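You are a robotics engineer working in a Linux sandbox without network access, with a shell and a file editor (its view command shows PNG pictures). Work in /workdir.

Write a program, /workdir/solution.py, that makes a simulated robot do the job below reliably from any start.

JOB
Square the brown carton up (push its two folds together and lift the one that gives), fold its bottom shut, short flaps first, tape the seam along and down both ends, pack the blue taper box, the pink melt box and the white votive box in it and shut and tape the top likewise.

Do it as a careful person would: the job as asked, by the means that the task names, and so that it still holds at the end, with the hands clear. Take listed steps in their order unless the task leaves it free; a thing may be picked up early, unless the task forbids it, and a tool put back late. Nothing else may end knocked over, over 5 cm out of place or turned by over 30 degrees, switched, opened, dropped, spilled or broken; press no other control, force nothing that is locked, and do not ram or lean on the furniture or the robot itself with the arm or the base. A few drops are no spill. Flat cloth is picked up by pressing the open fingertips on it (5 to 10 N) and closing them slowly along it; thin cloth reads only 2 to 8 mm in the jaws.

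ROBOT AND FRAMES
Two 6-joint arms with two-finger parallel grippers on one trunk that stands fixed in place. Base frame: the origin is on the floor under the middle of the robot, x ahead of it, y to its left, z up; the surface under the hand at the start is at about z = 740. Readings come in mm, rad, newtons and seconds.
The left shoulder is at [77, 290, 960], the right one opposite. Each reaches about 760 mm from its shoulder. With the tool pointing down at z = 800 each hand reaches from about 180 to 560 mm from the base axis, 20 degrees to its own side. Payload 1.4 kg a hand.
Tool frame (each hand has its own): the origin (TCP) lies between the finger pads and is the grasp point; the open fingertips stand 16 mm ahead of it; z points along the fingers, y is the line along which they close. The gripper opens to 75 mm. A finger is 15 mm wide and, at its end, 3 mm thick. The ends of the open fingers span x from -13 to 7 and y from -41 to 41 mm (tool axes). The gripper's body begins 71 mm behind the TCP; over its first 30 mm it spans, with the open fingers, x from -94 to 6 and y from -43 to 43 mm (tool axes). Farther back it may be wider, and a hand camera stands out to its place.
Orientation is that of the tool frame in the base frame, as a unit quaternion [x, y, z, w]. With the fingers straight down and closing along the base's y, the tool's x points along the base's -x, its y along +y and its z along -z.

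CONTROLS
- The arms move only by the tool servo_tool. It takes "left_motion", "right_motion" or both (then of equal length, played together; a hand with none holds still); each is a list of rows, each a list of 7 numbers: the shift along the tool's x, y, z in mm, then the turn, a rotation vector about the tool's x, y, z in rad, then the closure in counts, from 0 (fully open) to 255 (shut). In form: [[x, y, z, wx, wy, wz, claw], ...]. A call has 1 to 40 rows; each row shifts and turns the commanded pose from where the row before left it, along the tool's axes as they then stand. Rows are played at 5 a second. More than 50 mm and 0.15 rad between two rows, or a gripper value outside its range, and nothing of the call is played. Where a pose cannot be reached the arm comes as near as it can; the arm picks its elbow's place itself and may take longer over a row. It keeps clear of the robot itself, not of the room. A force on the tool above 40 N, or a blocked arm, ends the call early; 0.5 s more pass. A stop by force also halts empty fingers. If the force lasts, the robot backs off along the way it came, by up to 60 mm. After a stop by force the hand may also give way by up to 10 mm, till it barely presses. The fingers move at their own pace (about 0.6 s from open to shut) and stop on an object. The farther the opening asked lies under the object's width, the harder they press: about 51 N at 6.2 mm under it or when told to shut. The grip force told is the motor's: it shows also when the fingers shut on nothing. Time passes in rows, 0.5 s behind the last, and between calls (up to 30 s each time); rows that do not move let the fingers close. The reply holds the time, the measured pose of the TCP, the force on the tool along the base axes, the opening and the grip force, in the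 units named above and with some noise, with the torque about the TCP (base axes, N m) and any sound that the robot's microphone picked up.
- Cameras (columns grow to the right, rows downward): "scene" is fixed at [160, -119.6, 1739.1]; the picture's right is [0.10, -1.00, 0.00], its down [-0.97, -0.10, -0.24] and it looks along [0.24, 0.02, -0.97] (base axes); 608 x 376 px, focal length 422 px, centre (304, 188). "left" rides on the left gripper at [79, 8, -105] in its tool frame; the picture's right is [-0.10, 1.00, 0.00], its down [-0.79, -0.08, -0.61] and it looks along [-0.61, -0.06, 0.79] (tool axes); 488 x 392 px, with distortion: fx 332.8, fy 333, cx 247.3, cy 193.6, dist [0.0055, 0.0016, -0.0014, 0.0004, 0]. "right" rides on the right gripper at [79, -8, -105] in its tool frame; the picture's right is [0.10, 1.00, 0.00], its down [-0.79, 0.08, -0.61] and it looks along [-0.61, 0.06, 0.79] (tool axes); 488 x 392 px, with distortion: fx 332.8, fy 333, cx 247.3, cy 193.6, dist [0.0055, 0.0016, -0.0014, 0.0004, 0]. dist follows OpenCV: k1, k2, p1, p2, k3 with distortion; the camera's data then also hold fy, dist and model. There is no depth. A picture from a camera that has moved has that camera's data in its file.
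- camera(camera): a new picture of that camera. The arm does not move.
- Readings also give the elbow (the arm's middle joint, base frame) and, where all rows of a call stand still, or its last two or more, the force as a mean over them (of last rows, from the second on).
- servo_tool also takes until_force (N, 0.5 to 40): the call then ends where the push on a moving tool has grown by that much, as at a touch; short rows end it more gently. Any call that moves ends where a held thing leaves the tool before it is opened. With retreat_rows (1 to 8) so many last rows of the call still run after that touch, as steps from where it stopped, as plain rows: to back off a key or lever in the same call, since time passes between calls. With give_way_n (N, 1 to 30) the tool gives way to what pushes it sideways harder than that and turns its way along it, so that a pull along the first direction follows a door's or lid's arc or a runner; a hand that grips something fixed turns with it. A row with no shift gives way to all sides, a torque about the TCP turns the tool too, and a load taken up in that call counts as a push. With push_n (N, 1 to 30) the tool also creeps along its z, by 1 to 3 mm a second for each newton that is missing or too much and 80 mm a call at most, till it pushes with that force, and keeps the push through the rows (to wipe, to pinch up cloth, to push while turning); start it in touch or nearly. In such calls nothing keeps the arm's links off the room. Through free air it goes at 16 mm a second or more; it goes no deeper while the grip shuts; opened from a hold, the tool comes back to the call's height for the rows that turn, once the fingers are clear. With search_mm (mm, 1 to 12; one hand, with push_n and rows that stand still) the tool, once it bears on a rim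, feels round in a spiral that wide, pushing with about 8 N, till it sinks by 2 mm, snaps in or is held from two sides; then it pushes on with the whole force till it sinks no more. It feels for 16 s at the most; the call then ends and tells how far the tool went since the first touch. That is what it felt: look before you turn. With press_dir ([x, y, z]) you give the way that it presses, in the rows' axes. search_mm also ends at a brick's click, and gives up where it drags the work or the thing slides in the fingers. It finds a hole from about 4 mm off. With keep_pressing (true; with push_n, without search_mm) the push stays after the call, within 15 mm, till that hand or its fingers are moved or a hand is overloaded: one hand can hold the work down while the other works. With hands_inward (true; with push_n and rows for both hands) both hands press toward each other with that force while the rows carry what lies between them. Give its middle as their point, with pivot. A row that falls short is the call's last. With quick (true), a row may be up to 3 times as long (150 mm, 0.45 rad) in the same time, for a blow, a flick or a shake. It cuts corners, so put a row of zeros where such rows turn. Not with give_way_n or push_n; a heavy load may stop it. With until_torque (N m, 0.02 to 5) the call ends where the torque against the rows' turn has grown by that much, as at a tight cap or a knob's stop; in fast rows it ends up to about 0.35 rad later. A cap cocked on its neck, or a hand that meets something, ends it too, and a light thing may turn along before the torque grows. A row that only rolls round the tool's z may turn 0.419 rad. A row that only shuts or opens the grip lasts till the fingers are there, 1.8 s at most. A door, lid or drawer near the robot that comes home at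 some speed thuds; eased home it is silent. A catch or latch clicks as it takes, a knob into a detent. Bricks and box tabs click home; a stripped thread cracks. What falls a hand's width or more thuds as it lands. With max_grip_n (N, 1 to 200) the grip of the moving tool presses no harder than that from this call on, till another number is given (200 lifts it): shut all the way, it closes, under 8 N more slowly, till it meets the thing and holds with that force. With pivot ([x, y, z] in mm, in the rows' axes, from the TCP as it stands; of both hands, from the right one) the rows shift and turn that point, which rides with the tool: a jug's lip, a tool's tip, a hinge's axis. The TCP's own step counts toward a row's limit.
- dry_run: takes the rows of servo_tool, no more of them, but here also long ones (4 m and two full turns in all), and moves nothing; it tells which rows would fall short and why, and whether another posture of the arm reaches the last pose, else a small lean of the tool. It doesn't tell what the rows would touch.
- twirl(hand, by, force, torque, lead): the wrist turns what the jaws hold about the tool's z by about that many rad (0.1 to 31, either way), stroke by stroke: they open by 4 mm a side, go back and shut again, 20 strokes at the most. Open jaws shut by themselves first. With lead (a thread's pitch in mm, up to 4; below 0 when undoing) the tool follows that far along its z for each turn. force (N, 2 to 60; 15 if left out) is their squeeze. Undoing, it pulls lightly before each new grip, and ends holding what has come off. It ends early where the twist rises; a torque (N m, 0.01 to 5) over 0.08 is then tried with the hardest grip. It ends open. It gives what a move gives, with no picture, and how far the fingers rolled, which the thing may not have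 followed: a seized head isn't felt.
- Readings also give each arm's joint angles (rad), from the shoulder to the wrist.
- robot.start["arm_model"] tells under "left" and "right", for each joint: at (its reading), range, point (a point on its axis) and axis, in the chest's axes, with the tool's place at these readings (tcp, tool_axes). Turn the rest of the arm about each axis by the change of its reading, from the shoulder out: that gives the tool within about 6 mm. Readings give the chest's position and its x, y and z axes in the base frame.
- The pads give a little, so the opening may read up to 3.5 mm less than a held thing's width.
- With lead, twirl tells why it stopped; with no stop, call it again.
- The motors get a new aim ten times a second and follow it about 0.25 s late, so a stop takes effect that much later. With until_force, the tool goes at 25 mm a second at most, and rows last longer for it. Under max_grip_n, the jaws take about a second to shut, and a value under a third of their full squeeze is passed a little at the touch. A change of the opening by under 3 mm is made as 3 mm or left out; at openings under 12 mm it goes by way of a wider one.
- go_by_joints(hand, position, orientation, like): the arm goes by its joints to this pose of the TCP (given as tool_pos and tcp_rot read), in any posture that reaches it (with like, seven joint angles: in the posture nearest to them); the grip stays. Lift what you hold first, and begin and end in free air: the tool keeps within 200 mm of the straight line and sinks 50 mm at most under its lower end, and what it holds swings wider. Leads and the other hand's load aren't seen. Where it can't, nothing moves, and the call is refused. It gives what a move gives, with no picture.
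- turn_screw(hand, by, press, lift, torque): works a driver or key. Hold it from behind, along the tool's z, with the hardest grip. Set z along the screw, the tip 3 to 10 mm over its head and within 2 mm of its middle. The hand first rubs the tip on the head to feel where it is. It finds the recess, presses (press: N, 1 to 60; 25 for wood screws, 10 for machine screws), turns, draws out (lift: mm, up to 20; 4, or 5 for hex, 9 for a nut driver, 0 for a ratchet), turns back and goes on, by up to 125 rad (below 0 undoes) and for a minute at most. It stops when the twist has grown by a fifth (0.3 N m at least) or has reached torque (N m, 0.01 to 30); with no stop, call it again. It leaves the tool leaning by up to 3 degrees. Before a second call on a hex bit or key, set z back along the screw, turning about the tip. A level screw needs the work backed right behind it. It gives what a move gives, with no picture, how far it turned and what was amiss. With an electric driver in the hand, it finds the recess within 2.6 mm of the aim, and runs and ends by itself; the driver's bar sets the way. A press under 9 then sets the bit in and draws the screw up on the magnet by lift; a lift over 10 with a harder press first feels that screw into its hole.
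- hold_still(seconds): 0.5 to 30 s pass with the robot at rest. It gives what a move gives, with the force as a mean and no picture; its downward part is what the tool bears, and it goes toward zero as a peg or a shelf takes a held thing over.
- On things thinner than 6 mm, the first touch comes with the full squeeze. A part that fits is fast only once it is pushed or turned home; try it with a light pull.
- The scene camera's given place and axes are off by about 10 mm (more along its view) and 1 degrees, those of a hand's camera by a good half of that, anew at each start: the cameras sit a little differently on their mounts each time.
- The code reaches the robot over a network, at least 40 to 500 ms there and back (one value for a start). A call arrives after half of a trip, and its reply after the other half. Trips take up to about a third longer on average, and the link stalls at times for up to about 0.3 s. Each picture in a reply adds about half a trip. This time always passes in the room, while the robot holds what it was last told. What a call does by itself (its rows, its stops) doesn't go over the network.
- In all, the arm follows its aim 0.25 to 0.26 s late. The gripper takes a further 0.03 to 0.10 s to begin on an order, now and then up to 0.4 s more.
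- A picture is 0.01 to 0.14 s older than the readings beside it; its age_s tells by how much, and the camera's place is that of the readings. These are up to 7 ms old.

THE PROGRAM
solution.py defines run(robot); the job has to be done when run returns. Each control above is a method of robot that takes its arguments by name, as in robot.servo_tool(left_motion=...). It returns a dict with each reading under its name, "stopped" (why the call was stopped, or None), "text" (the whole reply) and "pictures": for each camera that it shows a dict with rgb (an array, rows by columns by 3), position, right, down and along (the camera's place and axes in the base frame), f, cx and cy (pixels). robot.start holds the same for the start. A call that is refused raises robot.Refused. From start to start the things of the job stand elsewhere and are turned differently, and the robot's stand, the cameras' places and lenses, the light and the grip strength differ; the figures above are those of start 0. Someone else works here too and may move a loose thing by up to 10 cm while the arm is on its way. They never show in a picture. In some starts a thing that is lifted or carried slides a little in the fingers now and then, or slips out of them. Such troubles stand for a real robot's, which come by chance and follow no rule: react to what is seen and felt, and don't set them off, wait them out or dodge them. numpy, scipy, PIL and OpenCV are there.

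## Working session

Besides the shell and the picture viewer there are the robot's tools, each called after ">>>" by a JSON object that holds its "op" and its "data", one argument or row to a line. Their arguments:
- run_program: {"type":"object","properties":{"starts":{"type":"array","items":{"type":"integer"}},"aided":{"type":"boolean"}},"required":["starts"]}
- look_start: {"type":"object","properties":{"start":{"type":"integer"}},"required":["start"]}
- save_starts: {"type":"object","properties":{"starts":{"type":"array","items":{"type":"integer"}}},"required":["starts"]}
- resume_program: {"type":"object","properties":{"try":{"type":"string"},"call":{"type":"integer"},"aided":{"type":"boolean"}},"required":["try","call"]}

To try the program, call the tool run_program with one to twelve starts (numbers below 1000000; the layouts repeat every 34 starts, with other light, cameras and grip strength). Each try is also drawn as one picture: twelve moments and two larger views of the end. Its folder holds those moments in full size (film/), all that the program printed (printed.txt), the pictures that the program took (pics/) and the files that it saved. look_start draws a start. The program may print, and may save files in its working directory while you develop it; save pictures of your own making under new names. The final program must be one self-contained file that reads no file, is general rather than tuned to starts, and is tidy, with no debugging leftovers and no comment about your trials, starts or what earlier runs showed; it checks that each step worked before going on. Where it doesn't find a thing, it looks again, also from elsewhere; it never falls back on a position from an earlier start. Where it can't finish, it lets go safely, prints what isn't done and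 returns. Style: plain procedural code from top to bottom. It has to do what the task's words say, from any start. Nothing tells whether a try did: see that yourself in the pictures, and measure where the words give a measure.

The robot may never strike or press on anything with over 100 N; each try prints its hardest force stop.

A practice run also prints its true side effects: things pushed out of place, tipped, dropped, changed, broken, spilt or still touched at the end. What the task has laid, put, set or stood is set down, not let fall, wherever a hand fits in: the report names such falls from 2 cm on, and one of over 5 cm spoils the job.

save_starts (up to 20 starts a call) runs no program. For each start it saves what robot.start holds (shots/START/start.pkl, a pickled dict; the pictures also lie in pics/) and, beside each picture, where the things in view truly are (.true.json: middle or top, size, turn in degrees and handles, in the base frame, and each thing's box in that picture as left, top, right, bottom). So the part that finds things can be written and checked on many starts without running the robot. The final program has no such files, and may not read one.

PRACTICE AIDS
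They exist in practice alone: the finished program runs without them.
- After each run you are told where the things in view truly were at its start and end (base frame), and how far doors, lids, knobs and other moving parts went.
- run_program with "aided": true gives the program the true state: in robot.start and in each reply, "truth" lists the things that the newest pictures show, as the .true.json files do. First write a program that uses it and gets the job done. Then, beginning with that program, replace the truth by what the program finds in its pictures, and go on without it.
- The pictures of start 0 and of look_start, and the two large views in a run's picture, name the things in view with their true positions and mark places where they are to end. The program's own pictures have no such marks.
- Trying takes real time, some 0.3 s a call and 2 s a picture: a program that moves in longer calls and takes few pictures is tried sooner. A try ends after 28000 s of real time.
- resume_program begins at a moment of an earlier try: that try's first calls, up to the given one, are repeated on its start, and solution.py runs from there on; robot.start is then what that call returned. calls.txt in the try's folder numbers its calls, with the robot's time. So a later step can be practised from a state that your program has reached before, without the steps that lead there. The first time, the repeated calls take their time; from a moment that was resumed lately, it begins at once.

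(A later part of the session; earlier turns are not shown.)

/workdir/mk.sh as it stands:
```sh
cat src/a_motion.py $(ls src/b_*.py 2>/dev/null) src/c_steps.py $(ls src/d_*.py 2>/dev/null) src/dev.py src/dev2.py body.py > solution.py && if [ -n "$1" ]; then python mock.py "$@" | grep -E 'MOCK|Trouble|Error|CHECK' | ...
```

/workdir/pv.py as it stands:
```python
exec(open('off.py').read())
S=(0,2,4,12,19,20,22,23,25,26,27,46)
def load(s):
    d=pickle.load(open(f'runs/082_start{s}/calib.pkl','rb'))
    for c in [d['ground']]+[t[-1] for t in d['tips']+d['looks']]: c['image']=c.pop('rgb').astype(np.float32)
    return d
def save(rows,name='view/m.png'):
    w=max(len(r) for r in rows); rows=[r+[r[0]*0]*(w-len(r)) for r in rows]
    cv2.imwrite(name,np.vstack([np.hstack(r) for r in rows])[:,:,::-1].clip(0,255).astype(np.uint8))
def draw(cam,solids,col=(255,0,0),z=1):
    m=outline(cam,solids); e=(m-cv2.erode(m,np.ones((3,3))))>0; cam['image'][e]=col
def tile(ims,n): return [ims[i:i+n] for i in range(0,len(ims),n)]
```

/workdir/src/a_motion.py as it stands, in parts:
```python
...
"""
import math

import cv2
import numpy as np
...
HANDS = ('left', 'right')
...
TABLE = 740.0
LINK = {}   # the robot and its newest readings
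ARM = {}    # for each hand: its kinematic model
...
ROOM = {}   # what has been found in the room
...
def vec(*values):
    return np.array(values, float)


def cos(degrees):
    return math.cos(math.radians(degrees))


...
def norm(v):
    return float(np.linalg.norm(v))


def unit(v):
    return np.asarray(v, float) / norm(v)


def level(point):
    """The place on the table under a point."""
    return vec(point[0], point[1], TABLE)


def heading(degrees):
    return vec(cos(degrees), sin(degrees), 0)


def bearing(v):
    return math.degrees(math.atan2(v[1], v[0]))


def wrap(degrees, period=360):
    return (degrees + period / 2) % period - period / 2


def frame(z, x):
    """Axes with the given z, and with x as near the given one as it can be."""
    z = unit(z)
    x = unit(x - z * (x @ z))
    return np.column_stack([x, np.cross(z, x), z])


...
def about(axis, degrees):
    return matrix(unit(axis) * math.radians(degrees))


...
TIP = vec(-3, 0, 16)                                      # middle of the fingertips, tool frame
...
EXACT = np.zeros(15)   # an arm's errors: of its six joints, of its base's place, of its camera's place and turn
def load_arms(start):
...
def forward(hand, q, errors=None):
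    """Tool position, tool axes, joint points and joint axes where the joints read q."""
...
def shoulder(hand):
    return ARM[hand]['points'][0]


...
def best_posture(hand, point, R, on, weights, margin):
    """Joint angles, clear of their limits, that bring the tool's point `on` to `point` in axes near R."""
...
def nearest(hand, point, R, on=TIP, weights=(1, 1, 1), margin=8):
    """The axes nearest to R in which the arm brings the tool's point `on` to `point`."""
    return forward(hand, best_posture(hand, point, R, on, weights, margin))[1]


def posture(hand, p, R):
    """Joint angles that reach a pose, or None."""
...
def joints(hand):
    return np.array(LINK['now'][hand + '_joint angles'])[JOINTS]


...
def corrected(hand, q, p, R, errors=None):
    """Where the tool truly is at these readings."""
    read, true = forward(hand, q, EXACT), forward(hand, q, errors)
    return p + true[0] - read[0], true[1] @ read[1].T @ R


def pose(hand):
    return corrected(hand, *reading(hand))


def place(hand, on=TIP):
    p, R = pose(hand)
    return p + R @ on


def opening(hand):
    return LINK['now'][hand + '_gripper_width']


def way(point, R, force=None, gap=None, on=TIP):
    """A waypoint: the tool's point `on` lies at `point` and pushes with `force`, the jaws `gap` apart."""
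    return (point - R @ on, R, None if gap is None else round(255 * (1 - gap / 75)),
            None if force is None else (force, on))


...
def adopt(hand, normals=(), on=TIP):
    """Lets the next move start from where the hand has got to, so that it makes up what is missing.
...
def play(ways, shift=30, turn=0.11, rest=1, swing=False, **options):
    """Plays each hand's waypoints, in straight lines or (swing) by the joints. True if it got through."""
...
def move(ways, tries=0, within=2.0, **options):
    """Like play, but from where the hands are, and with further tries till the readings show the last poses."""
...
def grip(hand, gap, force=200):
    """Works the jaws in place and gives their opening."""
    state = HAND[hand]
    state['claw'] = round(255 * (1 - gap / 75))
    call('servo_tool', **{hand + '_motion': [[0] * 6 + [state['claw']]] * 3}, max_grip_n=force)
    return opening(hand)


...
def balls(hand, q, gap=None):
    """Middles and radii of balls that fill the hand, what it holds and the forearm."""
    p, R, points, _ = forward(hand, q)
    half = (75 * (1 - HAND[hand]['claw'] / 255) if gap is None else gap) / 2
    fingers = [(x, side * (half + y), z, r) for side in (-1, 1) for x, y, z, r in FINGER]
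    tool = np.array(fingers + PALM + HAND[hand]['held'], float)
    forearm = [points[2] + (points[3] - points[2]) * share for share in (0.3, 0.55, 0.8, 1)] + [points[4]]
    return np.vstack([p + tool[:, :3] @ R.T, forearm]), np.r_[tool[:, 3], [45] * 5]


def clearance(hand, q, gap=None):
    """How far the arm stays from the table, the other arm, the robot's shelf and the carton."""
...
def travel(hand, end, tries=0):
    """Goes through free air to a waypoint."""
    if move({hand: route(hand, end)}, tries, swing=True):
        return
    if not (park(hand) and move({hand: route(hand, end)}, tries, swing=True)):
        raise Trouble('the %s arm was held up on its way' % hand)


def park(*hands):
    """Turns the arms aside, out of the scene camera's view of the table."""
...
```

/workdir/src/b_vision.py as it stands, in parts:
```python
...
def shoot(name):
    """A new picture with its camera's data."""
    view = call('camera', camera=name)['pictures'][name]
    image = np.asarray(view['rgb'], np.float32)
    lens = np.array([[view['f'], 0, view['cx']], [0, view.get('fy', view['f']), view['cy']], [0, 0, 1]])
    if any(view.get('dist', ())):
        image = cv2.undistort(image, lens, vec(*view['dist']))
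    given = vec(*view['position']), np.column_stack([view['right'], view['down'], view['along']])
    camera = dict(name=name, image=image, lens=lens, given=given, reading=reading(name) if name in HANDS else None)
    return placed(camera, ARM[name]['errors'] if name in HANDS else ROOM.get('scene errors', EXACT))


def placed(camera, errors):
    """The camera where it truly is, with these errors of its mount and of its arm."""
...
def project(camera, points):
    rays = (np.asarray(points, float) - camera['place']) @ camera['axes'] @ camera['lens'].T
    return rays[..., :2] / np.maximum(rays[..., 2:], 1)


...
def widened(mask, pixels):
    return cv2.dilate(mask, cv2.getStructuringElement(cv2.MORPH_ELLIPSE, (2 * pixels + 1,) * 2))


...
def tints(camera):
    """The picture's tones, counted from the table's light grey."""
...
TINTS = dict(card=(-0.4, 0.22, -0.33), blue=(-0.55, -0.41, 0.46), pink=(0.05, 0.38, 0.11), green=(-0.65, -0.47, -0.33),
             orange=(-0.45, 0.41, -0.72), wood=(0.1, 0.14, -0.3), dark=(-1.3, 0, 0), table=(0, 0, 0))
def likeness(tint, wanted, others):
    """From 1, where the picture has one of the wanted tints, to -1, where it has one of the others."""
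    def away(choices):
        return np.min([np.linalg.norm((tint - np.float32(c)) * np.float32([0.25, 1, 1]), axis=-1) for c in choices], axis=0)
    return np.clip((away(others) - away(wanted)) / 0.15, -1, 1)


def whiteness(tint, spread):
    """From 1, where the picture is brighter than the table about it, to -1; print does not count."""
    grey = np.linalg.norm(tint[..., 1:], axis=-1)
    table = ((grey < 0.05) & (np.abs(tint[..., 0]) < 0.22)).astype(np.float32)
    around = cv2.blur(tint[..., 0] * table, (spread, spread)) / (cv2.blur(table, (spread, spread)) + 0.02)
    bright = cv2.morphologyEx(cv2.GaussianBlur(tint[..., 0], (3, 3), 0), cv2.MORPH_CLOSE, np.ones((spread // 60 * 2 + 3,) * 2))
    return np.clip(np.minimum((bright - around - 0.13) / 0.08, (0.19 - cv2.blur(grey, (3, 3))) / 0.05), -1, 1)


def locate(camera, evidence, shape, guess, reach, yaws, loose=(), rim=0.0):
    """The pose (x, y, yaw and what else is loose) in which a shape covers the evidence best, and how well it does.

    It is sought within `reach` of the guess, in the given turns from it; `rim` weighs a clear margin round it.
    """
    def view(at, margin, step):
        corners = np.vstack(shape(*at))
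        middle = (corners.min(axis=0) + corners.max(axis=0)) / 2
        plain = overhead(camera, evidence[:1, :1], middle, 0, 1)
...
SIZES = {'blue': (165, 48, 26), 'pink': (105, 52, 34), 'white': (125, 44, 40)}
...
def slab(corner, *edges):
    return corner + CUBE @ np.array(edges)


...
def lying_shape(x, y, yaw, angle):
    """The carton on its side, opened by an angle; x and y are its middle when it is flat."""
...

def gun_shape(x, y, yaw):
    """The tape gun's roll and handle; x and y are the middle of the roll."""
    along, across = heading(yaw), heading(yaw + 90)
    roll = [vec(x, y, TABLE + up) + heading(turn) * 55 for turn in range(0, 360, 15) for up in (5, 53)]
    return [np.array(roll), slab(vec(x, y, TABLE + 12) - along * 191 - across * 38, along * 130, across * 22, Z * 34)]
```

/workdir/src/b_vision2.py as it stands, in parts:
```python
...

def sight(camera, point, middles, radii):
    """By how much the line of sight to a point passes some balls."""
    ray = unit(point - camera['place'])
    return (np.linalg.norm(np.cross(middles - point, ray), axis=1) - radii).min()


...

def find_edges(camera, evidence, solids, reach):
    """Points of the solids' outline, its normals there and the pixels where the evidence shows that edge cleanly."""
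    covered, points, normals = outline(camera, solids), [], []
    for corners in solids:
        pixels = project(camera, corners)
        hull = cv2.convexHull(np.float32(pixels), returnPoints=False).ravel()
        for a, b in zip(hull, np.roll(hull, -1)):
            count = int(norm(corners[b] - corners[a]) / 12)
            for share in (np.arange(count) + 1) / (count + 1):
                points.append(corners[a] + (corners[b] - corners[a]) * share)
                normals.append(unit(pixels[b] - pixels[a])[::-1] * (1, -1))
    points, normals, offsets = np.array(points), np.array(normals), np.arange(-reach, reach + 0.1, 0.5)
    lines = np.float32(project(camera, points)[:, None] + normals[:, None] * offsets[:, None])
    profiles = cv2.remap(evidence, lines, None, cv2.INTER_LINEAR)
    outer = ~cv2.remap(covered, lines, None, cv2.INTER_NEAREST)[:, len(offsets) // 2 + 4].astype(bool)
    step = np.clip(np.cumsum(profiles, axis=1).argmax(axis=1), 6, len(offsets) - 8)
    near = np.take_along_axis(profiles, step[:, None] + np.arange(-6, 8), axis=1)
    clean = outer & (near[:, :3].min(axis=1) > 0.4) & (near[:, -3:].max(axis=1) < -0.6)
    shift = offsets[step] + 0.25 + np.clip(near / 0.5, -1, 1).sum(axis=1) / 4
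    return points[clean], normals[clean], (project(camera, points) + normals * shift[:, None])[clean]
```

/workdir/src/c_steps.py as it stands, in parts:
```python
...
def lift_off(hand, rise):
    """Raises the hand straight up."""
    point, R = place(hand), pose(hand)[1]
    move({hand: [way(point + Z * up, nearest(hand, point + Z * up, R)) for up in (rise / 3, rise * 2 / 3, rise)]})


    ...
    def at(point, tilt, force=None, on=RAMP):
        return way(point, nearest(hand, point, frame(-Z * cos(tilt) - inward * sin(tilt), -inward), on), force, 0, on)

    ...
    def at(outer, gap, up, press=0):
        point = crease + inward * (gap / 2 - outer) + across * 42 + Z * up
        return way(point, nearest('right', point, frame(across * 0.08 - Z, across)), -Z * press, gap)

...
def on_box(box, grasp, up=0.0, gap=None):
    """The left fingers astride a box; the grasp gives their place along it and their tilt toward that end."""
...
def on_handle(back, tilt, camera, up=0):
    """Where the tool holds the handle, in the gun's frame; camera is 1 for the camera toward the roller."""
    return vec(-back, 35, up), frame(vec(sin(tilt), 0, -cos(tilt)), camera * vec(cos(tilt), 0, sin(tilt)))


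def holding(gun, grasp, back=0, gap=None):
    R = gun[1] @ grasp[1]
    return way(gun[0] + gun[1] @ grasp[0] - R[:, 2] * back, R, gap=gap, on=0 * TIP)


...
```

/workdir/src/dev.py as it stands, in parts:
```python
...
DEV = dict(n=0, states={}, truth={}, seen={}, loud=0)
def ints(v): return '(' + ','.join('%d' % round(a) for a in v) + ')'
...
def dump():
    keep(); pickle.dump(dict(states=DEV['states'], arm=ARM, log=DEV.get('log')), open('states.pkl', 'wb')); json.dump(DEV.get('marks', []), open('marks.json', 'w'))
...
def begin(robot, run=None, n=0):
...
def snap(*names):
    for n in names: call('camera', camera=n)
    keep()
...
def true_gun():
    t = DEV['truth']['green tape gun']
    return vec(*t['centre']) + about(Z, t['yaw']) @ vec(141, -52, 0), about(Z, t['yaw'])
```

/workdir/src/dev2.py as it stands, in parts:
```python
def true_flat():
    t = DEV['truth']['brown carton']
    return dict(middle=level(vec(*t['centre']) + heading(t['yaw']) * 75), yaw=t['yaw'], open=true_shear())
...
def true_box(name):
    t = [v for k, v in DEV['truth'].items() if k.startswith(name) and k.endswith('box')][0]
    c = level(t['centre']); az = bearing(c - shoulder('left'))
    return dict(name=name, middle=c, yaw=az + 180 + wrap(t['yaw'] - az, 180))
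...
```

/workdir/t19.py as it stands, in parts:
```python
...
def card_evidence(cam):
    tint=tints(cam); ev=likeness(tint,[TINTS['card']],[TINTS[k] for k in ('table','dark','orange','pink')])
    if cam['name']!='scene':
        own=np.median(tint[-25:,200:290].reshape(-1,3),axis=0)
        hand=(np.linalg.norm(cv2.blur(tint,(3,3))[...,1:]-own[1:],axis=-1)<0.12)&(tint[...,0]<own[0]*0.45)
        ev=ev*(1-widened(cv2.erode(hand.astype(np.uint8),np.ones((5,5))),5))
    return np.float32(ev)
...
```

```bash
cd /workdir && python - <<'E'
s=open('src/b_vision2.py').read()
a=s.index('def sight'); b=s.index('def find_edges')
s=s[:a]+'''EYE, GAZE = vec(79, 0, -105), unit(vec(-0.49, 0, 0.88))   # a hand's camera, and a line just over its fingertips
APEX = vec(5, 0, 15)                                      # the end of the shut fingers as that camera sees it
ARM_SPREAD = vec(1.2, 0.8, 0.8, 3.5, 2.5, 1.3, 20, 20, 20, 3.5, 3.5, 3.5, 0.5, 0.5, 0.5)
SCENE_SPREAD = vec(7, 7, 12, 0.8, 0.8, 0.7)


def viewpoint(hand, target, distance, lean, turn):
    """A posture in which the hand's camera looks at a point, leaning by a vector and with its top toward a bearing."""
    R = frame(lean - Z, heading(turn)) @ frame(GAZE, X).T
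    return best_posture(hand, target, R, EYE + GAZE * distance, (1, 1, 1), 8)


def viewpoints(hand, target, count):
    """Free postures, as unlike each other as may be, in which the hand's camera looks at a point."""
    out, found = bearing(target - shoulder(hand)), []
    for distance, side, turn in product((300, 420), range(-120, 121, 40), (-110, -40, 40, 110)):
        q = viewpoint(hand, target, distance, heading(out + side) * 0.7, out + 180 + turn)
        p, R = forward(hand, q)[:2]
        aimed = unit(target - p - R @ EYE) @ R @ GAZE > cos(10)
        if aimed and p[0] < 540 and p[2] > TABLE + 100 and clearance(hand, q, 0) > 60:
            found.append(q)
    chosen = found[:1]
    while len(chosen) < min(count, len(found)):
        chosen.append(max(found, key=lambda q: min(norm((q - other) * (2, 1, 1, 1, 1.5, 0.6)) for other in chosen)))
    return sorted(chosen, key=lambda q: q[5])


def find_apex(cameras):
    """The pixel where the shut fingers end, from pictures of one hand's camera before changing backgrounds."""
    _, p, R = cameras[0]['reading']
    u, v = project(placed(cameras[0], EXACT), p + R @ APEX).astype(int)
    bright = np.percentile([camera['image'].mean(axis=2) for camera in cameras], 70, axis=0)
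    window = cv2.GaussianBlur(bright, (3, 3), 0)[v - 40:v + 50, u - 50:u + 50]
    dark = window < (np.percentile(window[-15:], 8) + np.percentile(window[:15], 20)) / 2
    labels = cv2.connectedComponents(np.uint8(dark))[1]
    rows, columns = np.nonzero(labels == np.bincount(labels[-5:][dark[-5:]], minlength=1).argmax())
    return vec(columns[rows < rows.min() + 8].mean() + u - 50, rows.min() + v - 40)


'''+s[b:]+'''

def calibrate(cameras, evidences, flat):
    """Finds the errors of both arms and of all cameras from their pictures of the flat carton.

    Gives the share of the pictures that the result explains.
    """
    spread = np.r_[ARM_SPREAD, ARM_SPREAD, SCENE_SPREAD, 30, 30, 3]
    middle, solids = vec(*flat[:2], TABLE), lying_shape(*flat)
    own = {hand: [camera for camera in cameras if camera['name'] == hand] for hand in HANDS}
    apex = {hand: find_apex(own[hand]) for hand in HANDS}
    home = {hand: posture(hand, level(shoulder(hand)) + vec(390, 0, 36), frame(-Z, -X)) for hand in HANDS}

    def errors(x, name):
        return dict(left=x[:15], right=x[15:30], scene=x[30:36])[name]

    def from_carton(x, camera):
        """The camera, moved so that it sees the carton as the errors x have it."""
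        camera, back = placed(camera, errors(x, camera['name'])), about(Z, -x[38])
        return dict(camera, place=middle + back @ (camera['place'] - middle - vec(*x[36:38], 0)), axes=back @ camera['axes'])

    def gaps(x):
        return [((project(from_carton(x, camera), points) - pixels) * normals).sum(axis=1)
                for camera, (points, normals, pixels) in zip(cameras, edges)]

    def misfit(scaled, width):
        x, parts = scaled * spread, [scaled]
        parts += [np.arctan(gap / width) * width * 0.26 for gap in gaps(x)]
        for hand in HANDS:
            camera = placed(own[hand][0], errors(x, hand))
            p, R = corrected(hand, *camera['reading'], errors(x, hand))
            parts.append(np.arctan((project(camera, p + R @ APEX) - apex[hand]) / 12) * 18)
            parts.append((forward(hand, home[hand], errors(x, hand))[0] - forward(hand, home[hand], EXACT)[0]) / 4)
        return np.concatenate(parts)

    edges, x = [], 0 * spread
    for camera, evidence in zip(cameras, evidences):
        seen = locate(camera, evidence, lying_shape, flat, 60, (-6, 0, 6), (0.5,))[0]
        points, normals, pixels = find_edges(camera, evidence, lying_shape(*seen), 14)
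        edges.append(((points - vec(*seen[:2], TABLE)) @ about(Z, seen[2] - flat[2]) + middle, normals, pixels))
    for width, reach in ((12, 22), (4, 12), (2, 8), (2, 8)):
        x = least_squares(misfit, x / spread, args=(width,), max_nfev=8).x * spread
        edges = [find_edges(from_carton(x, camera), evidence, solids, reach) for camera, evidence in zip(cameras, evidences)]
    for hand in HANDS:
        ARM[hand]['errors'] = errors(x, hand)
        adopt(hand)
    ROOM['scene errors'] = errors(x, 'scene')
    DEV['x'], DEV['gaps'], DEV['apex'] = x, gaps(x), apex
    return np.mean([np.sum(np.abs(gap) < 2.5) > 15 for gap in gaps(x)])
'''
open('src/b_vision2.py','w').write(s)
s=open('src/a_motion.py').read()
s=s.replace("import math\n","import math\nfrom itertools import product\n")
open('src/a_motion.py','w').write(s)
E
cat > t27.py <<'E'
exec(open('t19.py').read().split("def own_fit")[0])
own,G=pickle.load(open('view/own.pkl','rb')); AP=pickle.load(open('view/apex.pkl','rb')); rng=np.random.default_rng(0)
def conv(c,name,rd=None): return dict(name=name,image=np.float32(c['image']),lens=c['lens'],given=(c['place'],c['axes']),reading=rd,place=c['place'],axes=c['axes'])
for i,s in enumerate((2,4,20)):
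    d=pickle.load(open(f'runs/084_start{s}/calib.pkl','rb')); DEV['truth']=DEV['seen']=d['truth']; f=true_flat()
    st=pickle.load(open(f'shots/{s}/start.pkl','rb')); LINK['now']=st; load_arms(st); t0=time.time()
    sc=conv(d['ground'],'scene'); ev=card_evidence(sc); flat=locate(sc,ev,lying_shape,(480,-100,-90,2),300,range(-90,90,6),(2,),0.5)[0]; flat[3]=2
    cams=[sc]+[conv(l[3],l[0],(l[1],*l[2])) for h in HANDS for l in [[l for l in d['looks'] if l[0]==h][j] for j in rng.permutation(11)[:6]]]
    share=calibrate(cams,[card_evidence(c) for c in cams],flat); x=DEV['x']
    print(s,'%.1fs'%(time.time()-t0),share,[len(g) for g in DEV['gaps']],'carton err',flat[:3]+x[36:]-vec(*f['middle'][:2],f['yaw']),'scene',x[30:36])
    for j,h in enumerate(HANDS):
        o=own[2*i+j]; ref=np.r_[o[:6],o[12:15],o[6:12]]; sg=1-2*j
        W=[best_posture(h,P,R,TIP,(1,1,1),8) for P,R in ((vec(450,-80,800),frame(-Z,-X)),(vec(420,0,900),frame(-Z-Y*sg*.6,-X)),(vec(420,-150,900),frame(-Z+X*.5,Y*sg)),(vec(450,300*sg,760),frame(-Z,-X)))]
        print('  ',h,DEV['apex'][h]-AP[s,h],ARM[h]['errors'],[ints(forward(h,q)[0]-forward(h,q,ref)[0]) for q in W])
t0=time.time()
for h in HANDS:
  for T in (vec(380,-180,740),vec(530,-300,740),vec(510,-90,740),vec(340,-90,740)):
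    print(h,T,[ints(np.degrees(q)) for q in viewpoints(h,T,6)])
print(time.time()-t0)
E
python t27.py
```

```text
2 12.9s 1.0 [179, 67, 84, 119, 87, 70, 73, 60, 85, 78, 91, 76, 65] carton err [ 0.4 -3.9  0.7] scene [ 2.7  0.1 -4.   0.  -0.3  0.1]
   left [0. 0.] [-1.   0.4 -0.2  4.9 -2.7  1.1 19.   4.5 -8.8  0.2  2.7  0.6  0.6  0.3  0. ] ['(-3,2,-5)', '(-4,2,-4)', '(-1,2,-6)', '(-6,0,-4)']
   right [0.1 0. ] [-0.8 -0.9  0.2  4.3 -1.  -1.2 15.3  0.5 -6.4 -1.3  1.3 -3.5 -0.  -0.1 -0.2] ['(-3,-4,-2)', '(-4,-4,-3)', '(-3,-4,-3)', '(-3,-4,-2)']
4 12.5s 0.8461538461538461 [159, 78, 5, 58, 0, 101, 108, 60, 95, 42, 57, 82, 73] carton err [-2.2  0.4 -1. ] scene [ 0.9 -0.9 -8.8 -0.3  0.2 -0.1]
   left [0. 0.] [ -0.4   0.2   0.5  -4.3  -2.9   0.3 -13.5   6.1   3.3  -3.4   5.5   2.1  -0.2  -0.3  -0.2] ['(0,1,-3)', '(0,0,-3)', '(1,1,-4)', '(1,-3,-1)']
   right [-0.1  0. ] [ 0.9  0.1  0.8 -0.3  2.4 -1.4  2.9  2.   3.1  0.5  1.4 -3.6  0.1 -0.3 -0.2] ['(-4,-1,-5)', '(-3,0,-5)', '(-4,-1,-5)', '(-7,1,-4)']
20 12.7s 1.0 [185, 87, 58, 100, 67, 96, 87, 74, 44, 67, 93, 82, 48] carton err [1.2 1.2 0.9] scene [-2.1  0.4  2.5 -0.4  0.3  0.2]
   left [-0.  0.] [ 0.9 -1.2  0.8  3.1  2.6  0.2 14.5 -0.9 -9.6  3.7  4.7 -0.1  0.7  0.3  0.1] ['(-1,3,-5)', '(-2,1,-5)', '(1,3,-7)', '(-6,0,-4)']
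   right [0.2 1. ] [ 0.7  0.6  0.9  4.2  0.6 -1.2 24.2 -2.5  8.1 -0.2 -0.3 -3.7  0.  -0.2 -0.1] ['(-5,-2,-3)', '(-5,-2,-3)', '(-3,-2,-3)', '(-3,-1,-3)']
left [ 380. -180.  740.] ['(52,5,112,24,92,-110)', '(81,10,115,23,131,-84)', '(84,44,57,80,127,-7)', '(35,71,29,80,46,30)', '(37,31,113,-1,48,92)', '(61,6,110,26,83,110)']
left [ 530. -300.  740.] ['(29,69,24,67,40,29)', '(26,72,25,54,28,92)', '(27,72,24,52,31,110)']
left [510. -90. 740.] ['(36,8,108,24,91,-110)', '(64,12,112,22,130,-86)', '(34,66,24,79,78,-47)', '(28,37,58,74,65,29)', '(6,61,42,80,26,83)', '(19,11,115,19,46,88)']
left [340. -90. 740.] ['(48,22,100,37,82,-110)', '(89,-6,131,33,135,-71)', '(32,56,54,80,51,20)', '(76,30,68,80,101,59)', '(23,-10,134,29,42,77)', '(53,5,136,-1,81,106)']
right [ 380. -180.  740.] ['(14,-61,149,49,94,-110)', '(59,51,80,80,130,-71)', '(90,-18,142,70,137,-17)', '(-47,-24,146,70,41,24)', '(19,-37,167,7,83,107)', '(24,27,91,65,87,110)']
right [ 530. -300.  740.] ['(-11,9,93,55,89,-110)', '(28,15,139,-6,134,-79)', '(36,66,61,80,147,-59)', '(7,52,51,80,96,53)', '(-37,66,61,80,31,61)', '(-37,-13,139,30,42,71)']
right [510. -90. 740.] ['(15,16,86,56,88,-110)', '(55,66,46,80,138,-90)', '(52,20,132,-5,134,-80)', '(-9,70,53,80,30,67)', '(-6,-10,137,22,44,79)', '(28,57,39,80,89,110)']
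right [340. -90. 740.] ['(30,-58,149,46,93,-110)', '(30,21,75,80,92,-110)', '(103,-16,141,67,138,-22)', '(-25,-27,146,65,40,32)', '(40,-57,148,46,80,110)', '(40,30,87,66,87,110)']
6.143015384674072
```

```bash
cd /workdir && python - <<'E'
s=open('src/a_motion.py').read()
s=s.replace('''what it holds and the forearm."""''','''what it holds and the arm."""''')
s=s.replace('''    forearm = [points[2] + (points[3] - points[2]) * share for share in (0.3, 0.55, 0.8, 1)] + [points[4]]
    return np.vstack([p + tool[:, :3] @ R.T, forearm]), np.r_[tool[:, 3], [45] * 5]''','''    links = [points[k] + (points[k + 1] - points[k]) * share for k in (1, 2) for share in (0.3, 0.55, 0.8, 1)]
    return np.vstack([p + tool[:, :3] @ R.T, links, points[4]]), np.r_[tool[:, 3], [45] * 9]''')
open('src/a_motion.py','w').write(s)
s=open('src/b_vision.py').read()
s=s.replace('''    return placed(camera, ARM[name]['errors'] if name in HANDS else ROOM.get('scene errors', EXACT))
''','''    camera = placed(camera, ARM[name]['errors'] if name in HANDS else ROOM.get('scene errors', EXACT))
    camera['tint'] = tints(camera)
    return dict(camera, shown=1 - arms_in(camera))
''')
s=s.replace('''def whiteness(''','''def arms_in(camera):
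    """A mask of what the arms hide."""
    masks = {hand: np.zeros(camera['image'].shape[:2], np.uint8) for hand in HANDS}
    for hand in HANDS:
        middles, radii = balls(hand, joints(hand), opening(hand))
        for middle, radius in zip(middles, radii):
            depth = (middle - camera['place']) @ camera['axes'][:, 2]
            if depth > radius:
                pixel = np.clip(project(camera, middle), -1e4, 1e4).astype(int).tolist()
                cv2.circle(masks[hand], pixel, int(camera['lens'][0, 0] * (radius + 8) / depth), 1, -1)
    if camera['name'] in HANDS:
        tint = cv2.blur(camera['tint'], (3, 3))
        dark = (np.linalg.norm(tint[..., 1:], axis=-1) < 0.16) & (tint[..., 0] < -0.55)
        masks[camera['name']] &= widened(cv2.erode(np.uint8(dark), np.ones((5, 5))), 5)
    return masks['left'] | masks['right']


def whiteness(''')
s=s.replace('''def locate(camera''','''def signs(camera, colour):
    """From 1, where the picture shows this colour, over 0, where it is hidden, to -1."""
    if colour == 'white':
        return whiteness(camera['tint'], 201 if camera['name'] in HANDS else 101) * camera['shown']
    others = [tint for name, tint in TINTS.items() if name != colour and (name != 'wood' or camera['name'] == 'scene')]
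    return likeness(camera['tint'], [TINTS[colour]], others) * camera['shown']


def locate(camera''')
a=s.index('def gun_shape')
s=s[:a]+'''def gun_shape(x, y, yaw):
    """The tape gun's green hub and handle; x and y are the middle of the hub."""
    along, across = heading(yaw), heading(yaw + 90)
    hub = [vec(x, y, TABLE + 56) + heading(turn) * 37 for turn in range(0, 360, 15)]
    return [np.array(hub), slab(vec(x, y, TABLE + 12) - along * 191 - across * 38, along * 130, across * 22, Z * 34)]
'''
open('src/b_vision.py','w').write(s)
s=open('src/b_vision2.py').read()
s=s.replace('''    for distance, side, turn in product((300, 420), range(-120, 121, 40), (-110, -40, 40, 110)):
        q = viewpoint(hand, target, distance, heading(out + side) * 0.7, out + 180 + turn)''','''    for distance, side, turn in product((300, 420, 540), range(-120, 121, 30), (-110, -40, 40, 110)):
        if distance > 500 and len(found) > 3 * count:
            break
        q = viewpoint(hand, target, distance, heading(out + side) * distance / 520, out + 180 + turn)''')
s=s.replace("p[2] > TABLE + 100 and clearance","p[2] > TABLE + 100 and q[2] > 0.55 and clearance")
s=s.replace("def calibrate(cameras, evidences, flat):","def calibrate(cameras, flat):").replace('''    edges, x = [], 0 * spread
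''','''    edges, x, evidences = [], 0 * spread, [signs(camera, 'card') for camera in cameras]
''')
open('src/b_vision2.py','w').write(s)
E
cat > body.py <<'E'
def body(robot):
    begin(robot); park(); camera = shoot('scene'); cameras = [camera]
    flat, score = locate(camera, signs(camera, 'card'), lying_shape, (480, -100, -90, 2), 300, range(-90, 90, 6), (2,), 0.5); flat[3] = 2
    for hand in HANDS:
        for q in viewpoints(hand, vec(*flat[:2], TABLE), 6):
            travel(hand, (*forward(hand, q)[:2], 255, None)); cameras.append(shoot(hand))
        park(hand)
    if not os.environ.get('MOCK'): print('calib', calibrate(cameras, flat), [len(g) for g in DEV['gaps']], DEV['x'][30:])
    camera = shoot('scene'); f = true_flat(); at = locate(camera, signs(camera, 'card'), lying_shape, flat, 40, (0,), (2,), 0.5)[0]; print('flat', at[:3] - (*f['middle'][:2], f['yaw']))
    pickle.dump(dict(cameras=[{k: (np.uint8(v) if k == 'image' else v) for k, v in c.items() if k != 'tint'} for c in cameras + [camera]], truth=DEV['truth'], flat=flat, arm=ARM), open('calib.pkl', 'wb'))
    boxes = {n: true_box(n) for n in SIZES}
    for hand in HANDS:
        out = []
        for spot, lean in ((f['middle'] - heading(f['yaw']) * 100 - heading(f['yaw'] + 90) * 20, 0), (f['middle'] + heading(f['yaw']) * 60 - heading(f['yaw'] + 90) * 20, 0)):
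            R = nearest(hand, spot + Z * 7, frame(-Z, -X))
            if R[2, 2] > -0.8: continue
            travel(hand, way(spot + Z * 40, R, gap=0)); move({hand: [way(spot + Z * 15, R)]}, tries=1)
            play({hand: [way(spot + Z * 7, R, -Z * k) for k in (3, 8)]}, shift=5); out.append('%.1f t%d' % (place(hand)[2] - 747, np.degrees(np.arccos(-pose(hand)[1][2, 2]))))
            lift_off(hand, 50)
        print(hand, ARM[hand]['errors'], 'touch', out); park(hand)
    for n, b in boxes.items():
        if norm(b['middle'] - level(shoulder('left'))) > 540 or n == 'blue': continue
        travel('left', on_box(b, (0, 0), 65, 75), tries=1); snap('left'); move(dict(left=[on_box(b, (0, 0))]), tries=2, shift=15); w = grip('left', 0, 25); snap('left')
        p, R = pose('left'); t = true_box(n); print(n, 'w %.1f' % w, 'off %.1f' % ((t['middle'] - level(p)) @ R[:, 1]), 'yaw %.1f' % wrap(t['yaw'] - bearing(R[:, 1]) - 90, 180), 'closing', int(bearing(R[:, 1])))
        grip('left', 75); lift_off('left', 70)
    park(); gun = true_gun(); grasp = on_handle(205, 0, -1)
    travel('right', holding(gun, grasp, 75, 60)); snap('right'); move(dict(right=[holding(gun, grasp)]), tries=2); w = grip('right', 0); snap('right')
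    p, R = pose('right'); g = true_gun(); print('gun w %.1f' % w, g[1].T @ (p - g[0]) - grasp[0], 'yaw %.1f' % wrap(bearing(g[1][:, 1]) - bearing(R[:, 1]), 180))
    grip('right', 60); lift_off('right', 90)
E
sh mk.sh 12
```

```text
route:415 <- travel:438 <- body:1444 <- run:1359 Trouble('a pose is out of reach')
MOCK END, time 78
```

```bash
cd /workdir && sed -n 1444p solution.py | cut -c1-150; sed -i 's/R = nearest(hand, spot + Z \* 7, frame(-Z, -X))/R = nearest(hand, spot + Z * 40, frame(-Z, -X))/; s/if R\[2, 2\] > -0.8: continue/if R[2, 2] > -0.9 or posture(hand, *way(spot + Z * 40, R)[:2]) is None: continue/' body.py; sh mk.sh 12; sh mk.sh 23
```

```text
            travel(hand, way(spot + Z * 40, R, gap=0)); move({hand: [way(spot + Z * 15, R)]}, tries=1)
CHECK #41 apart 305 shelf 66 margin -2 body:1450
CHECK #43 apart 308 shelf 57 margin -1 body:1450
CHECK #47 apart 310 shelf 65 margin 2 lift_off:1011
true_gun:1375 <- body:1453 <- run:1359 KeyError('green tape gun')
MOCK END, time 121
CHECK #32 apart 207 shelf 61 margin -1 body:1444
CHECK #53 apart 466 shelf 66 margin -4 body:1450
CHECK #55 apart 466 shelf 57 margin -3 body:1450
CHECK #59 apart 465 shelf 65 margin 1 lift_off:1011
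MOCK END, time 169
```

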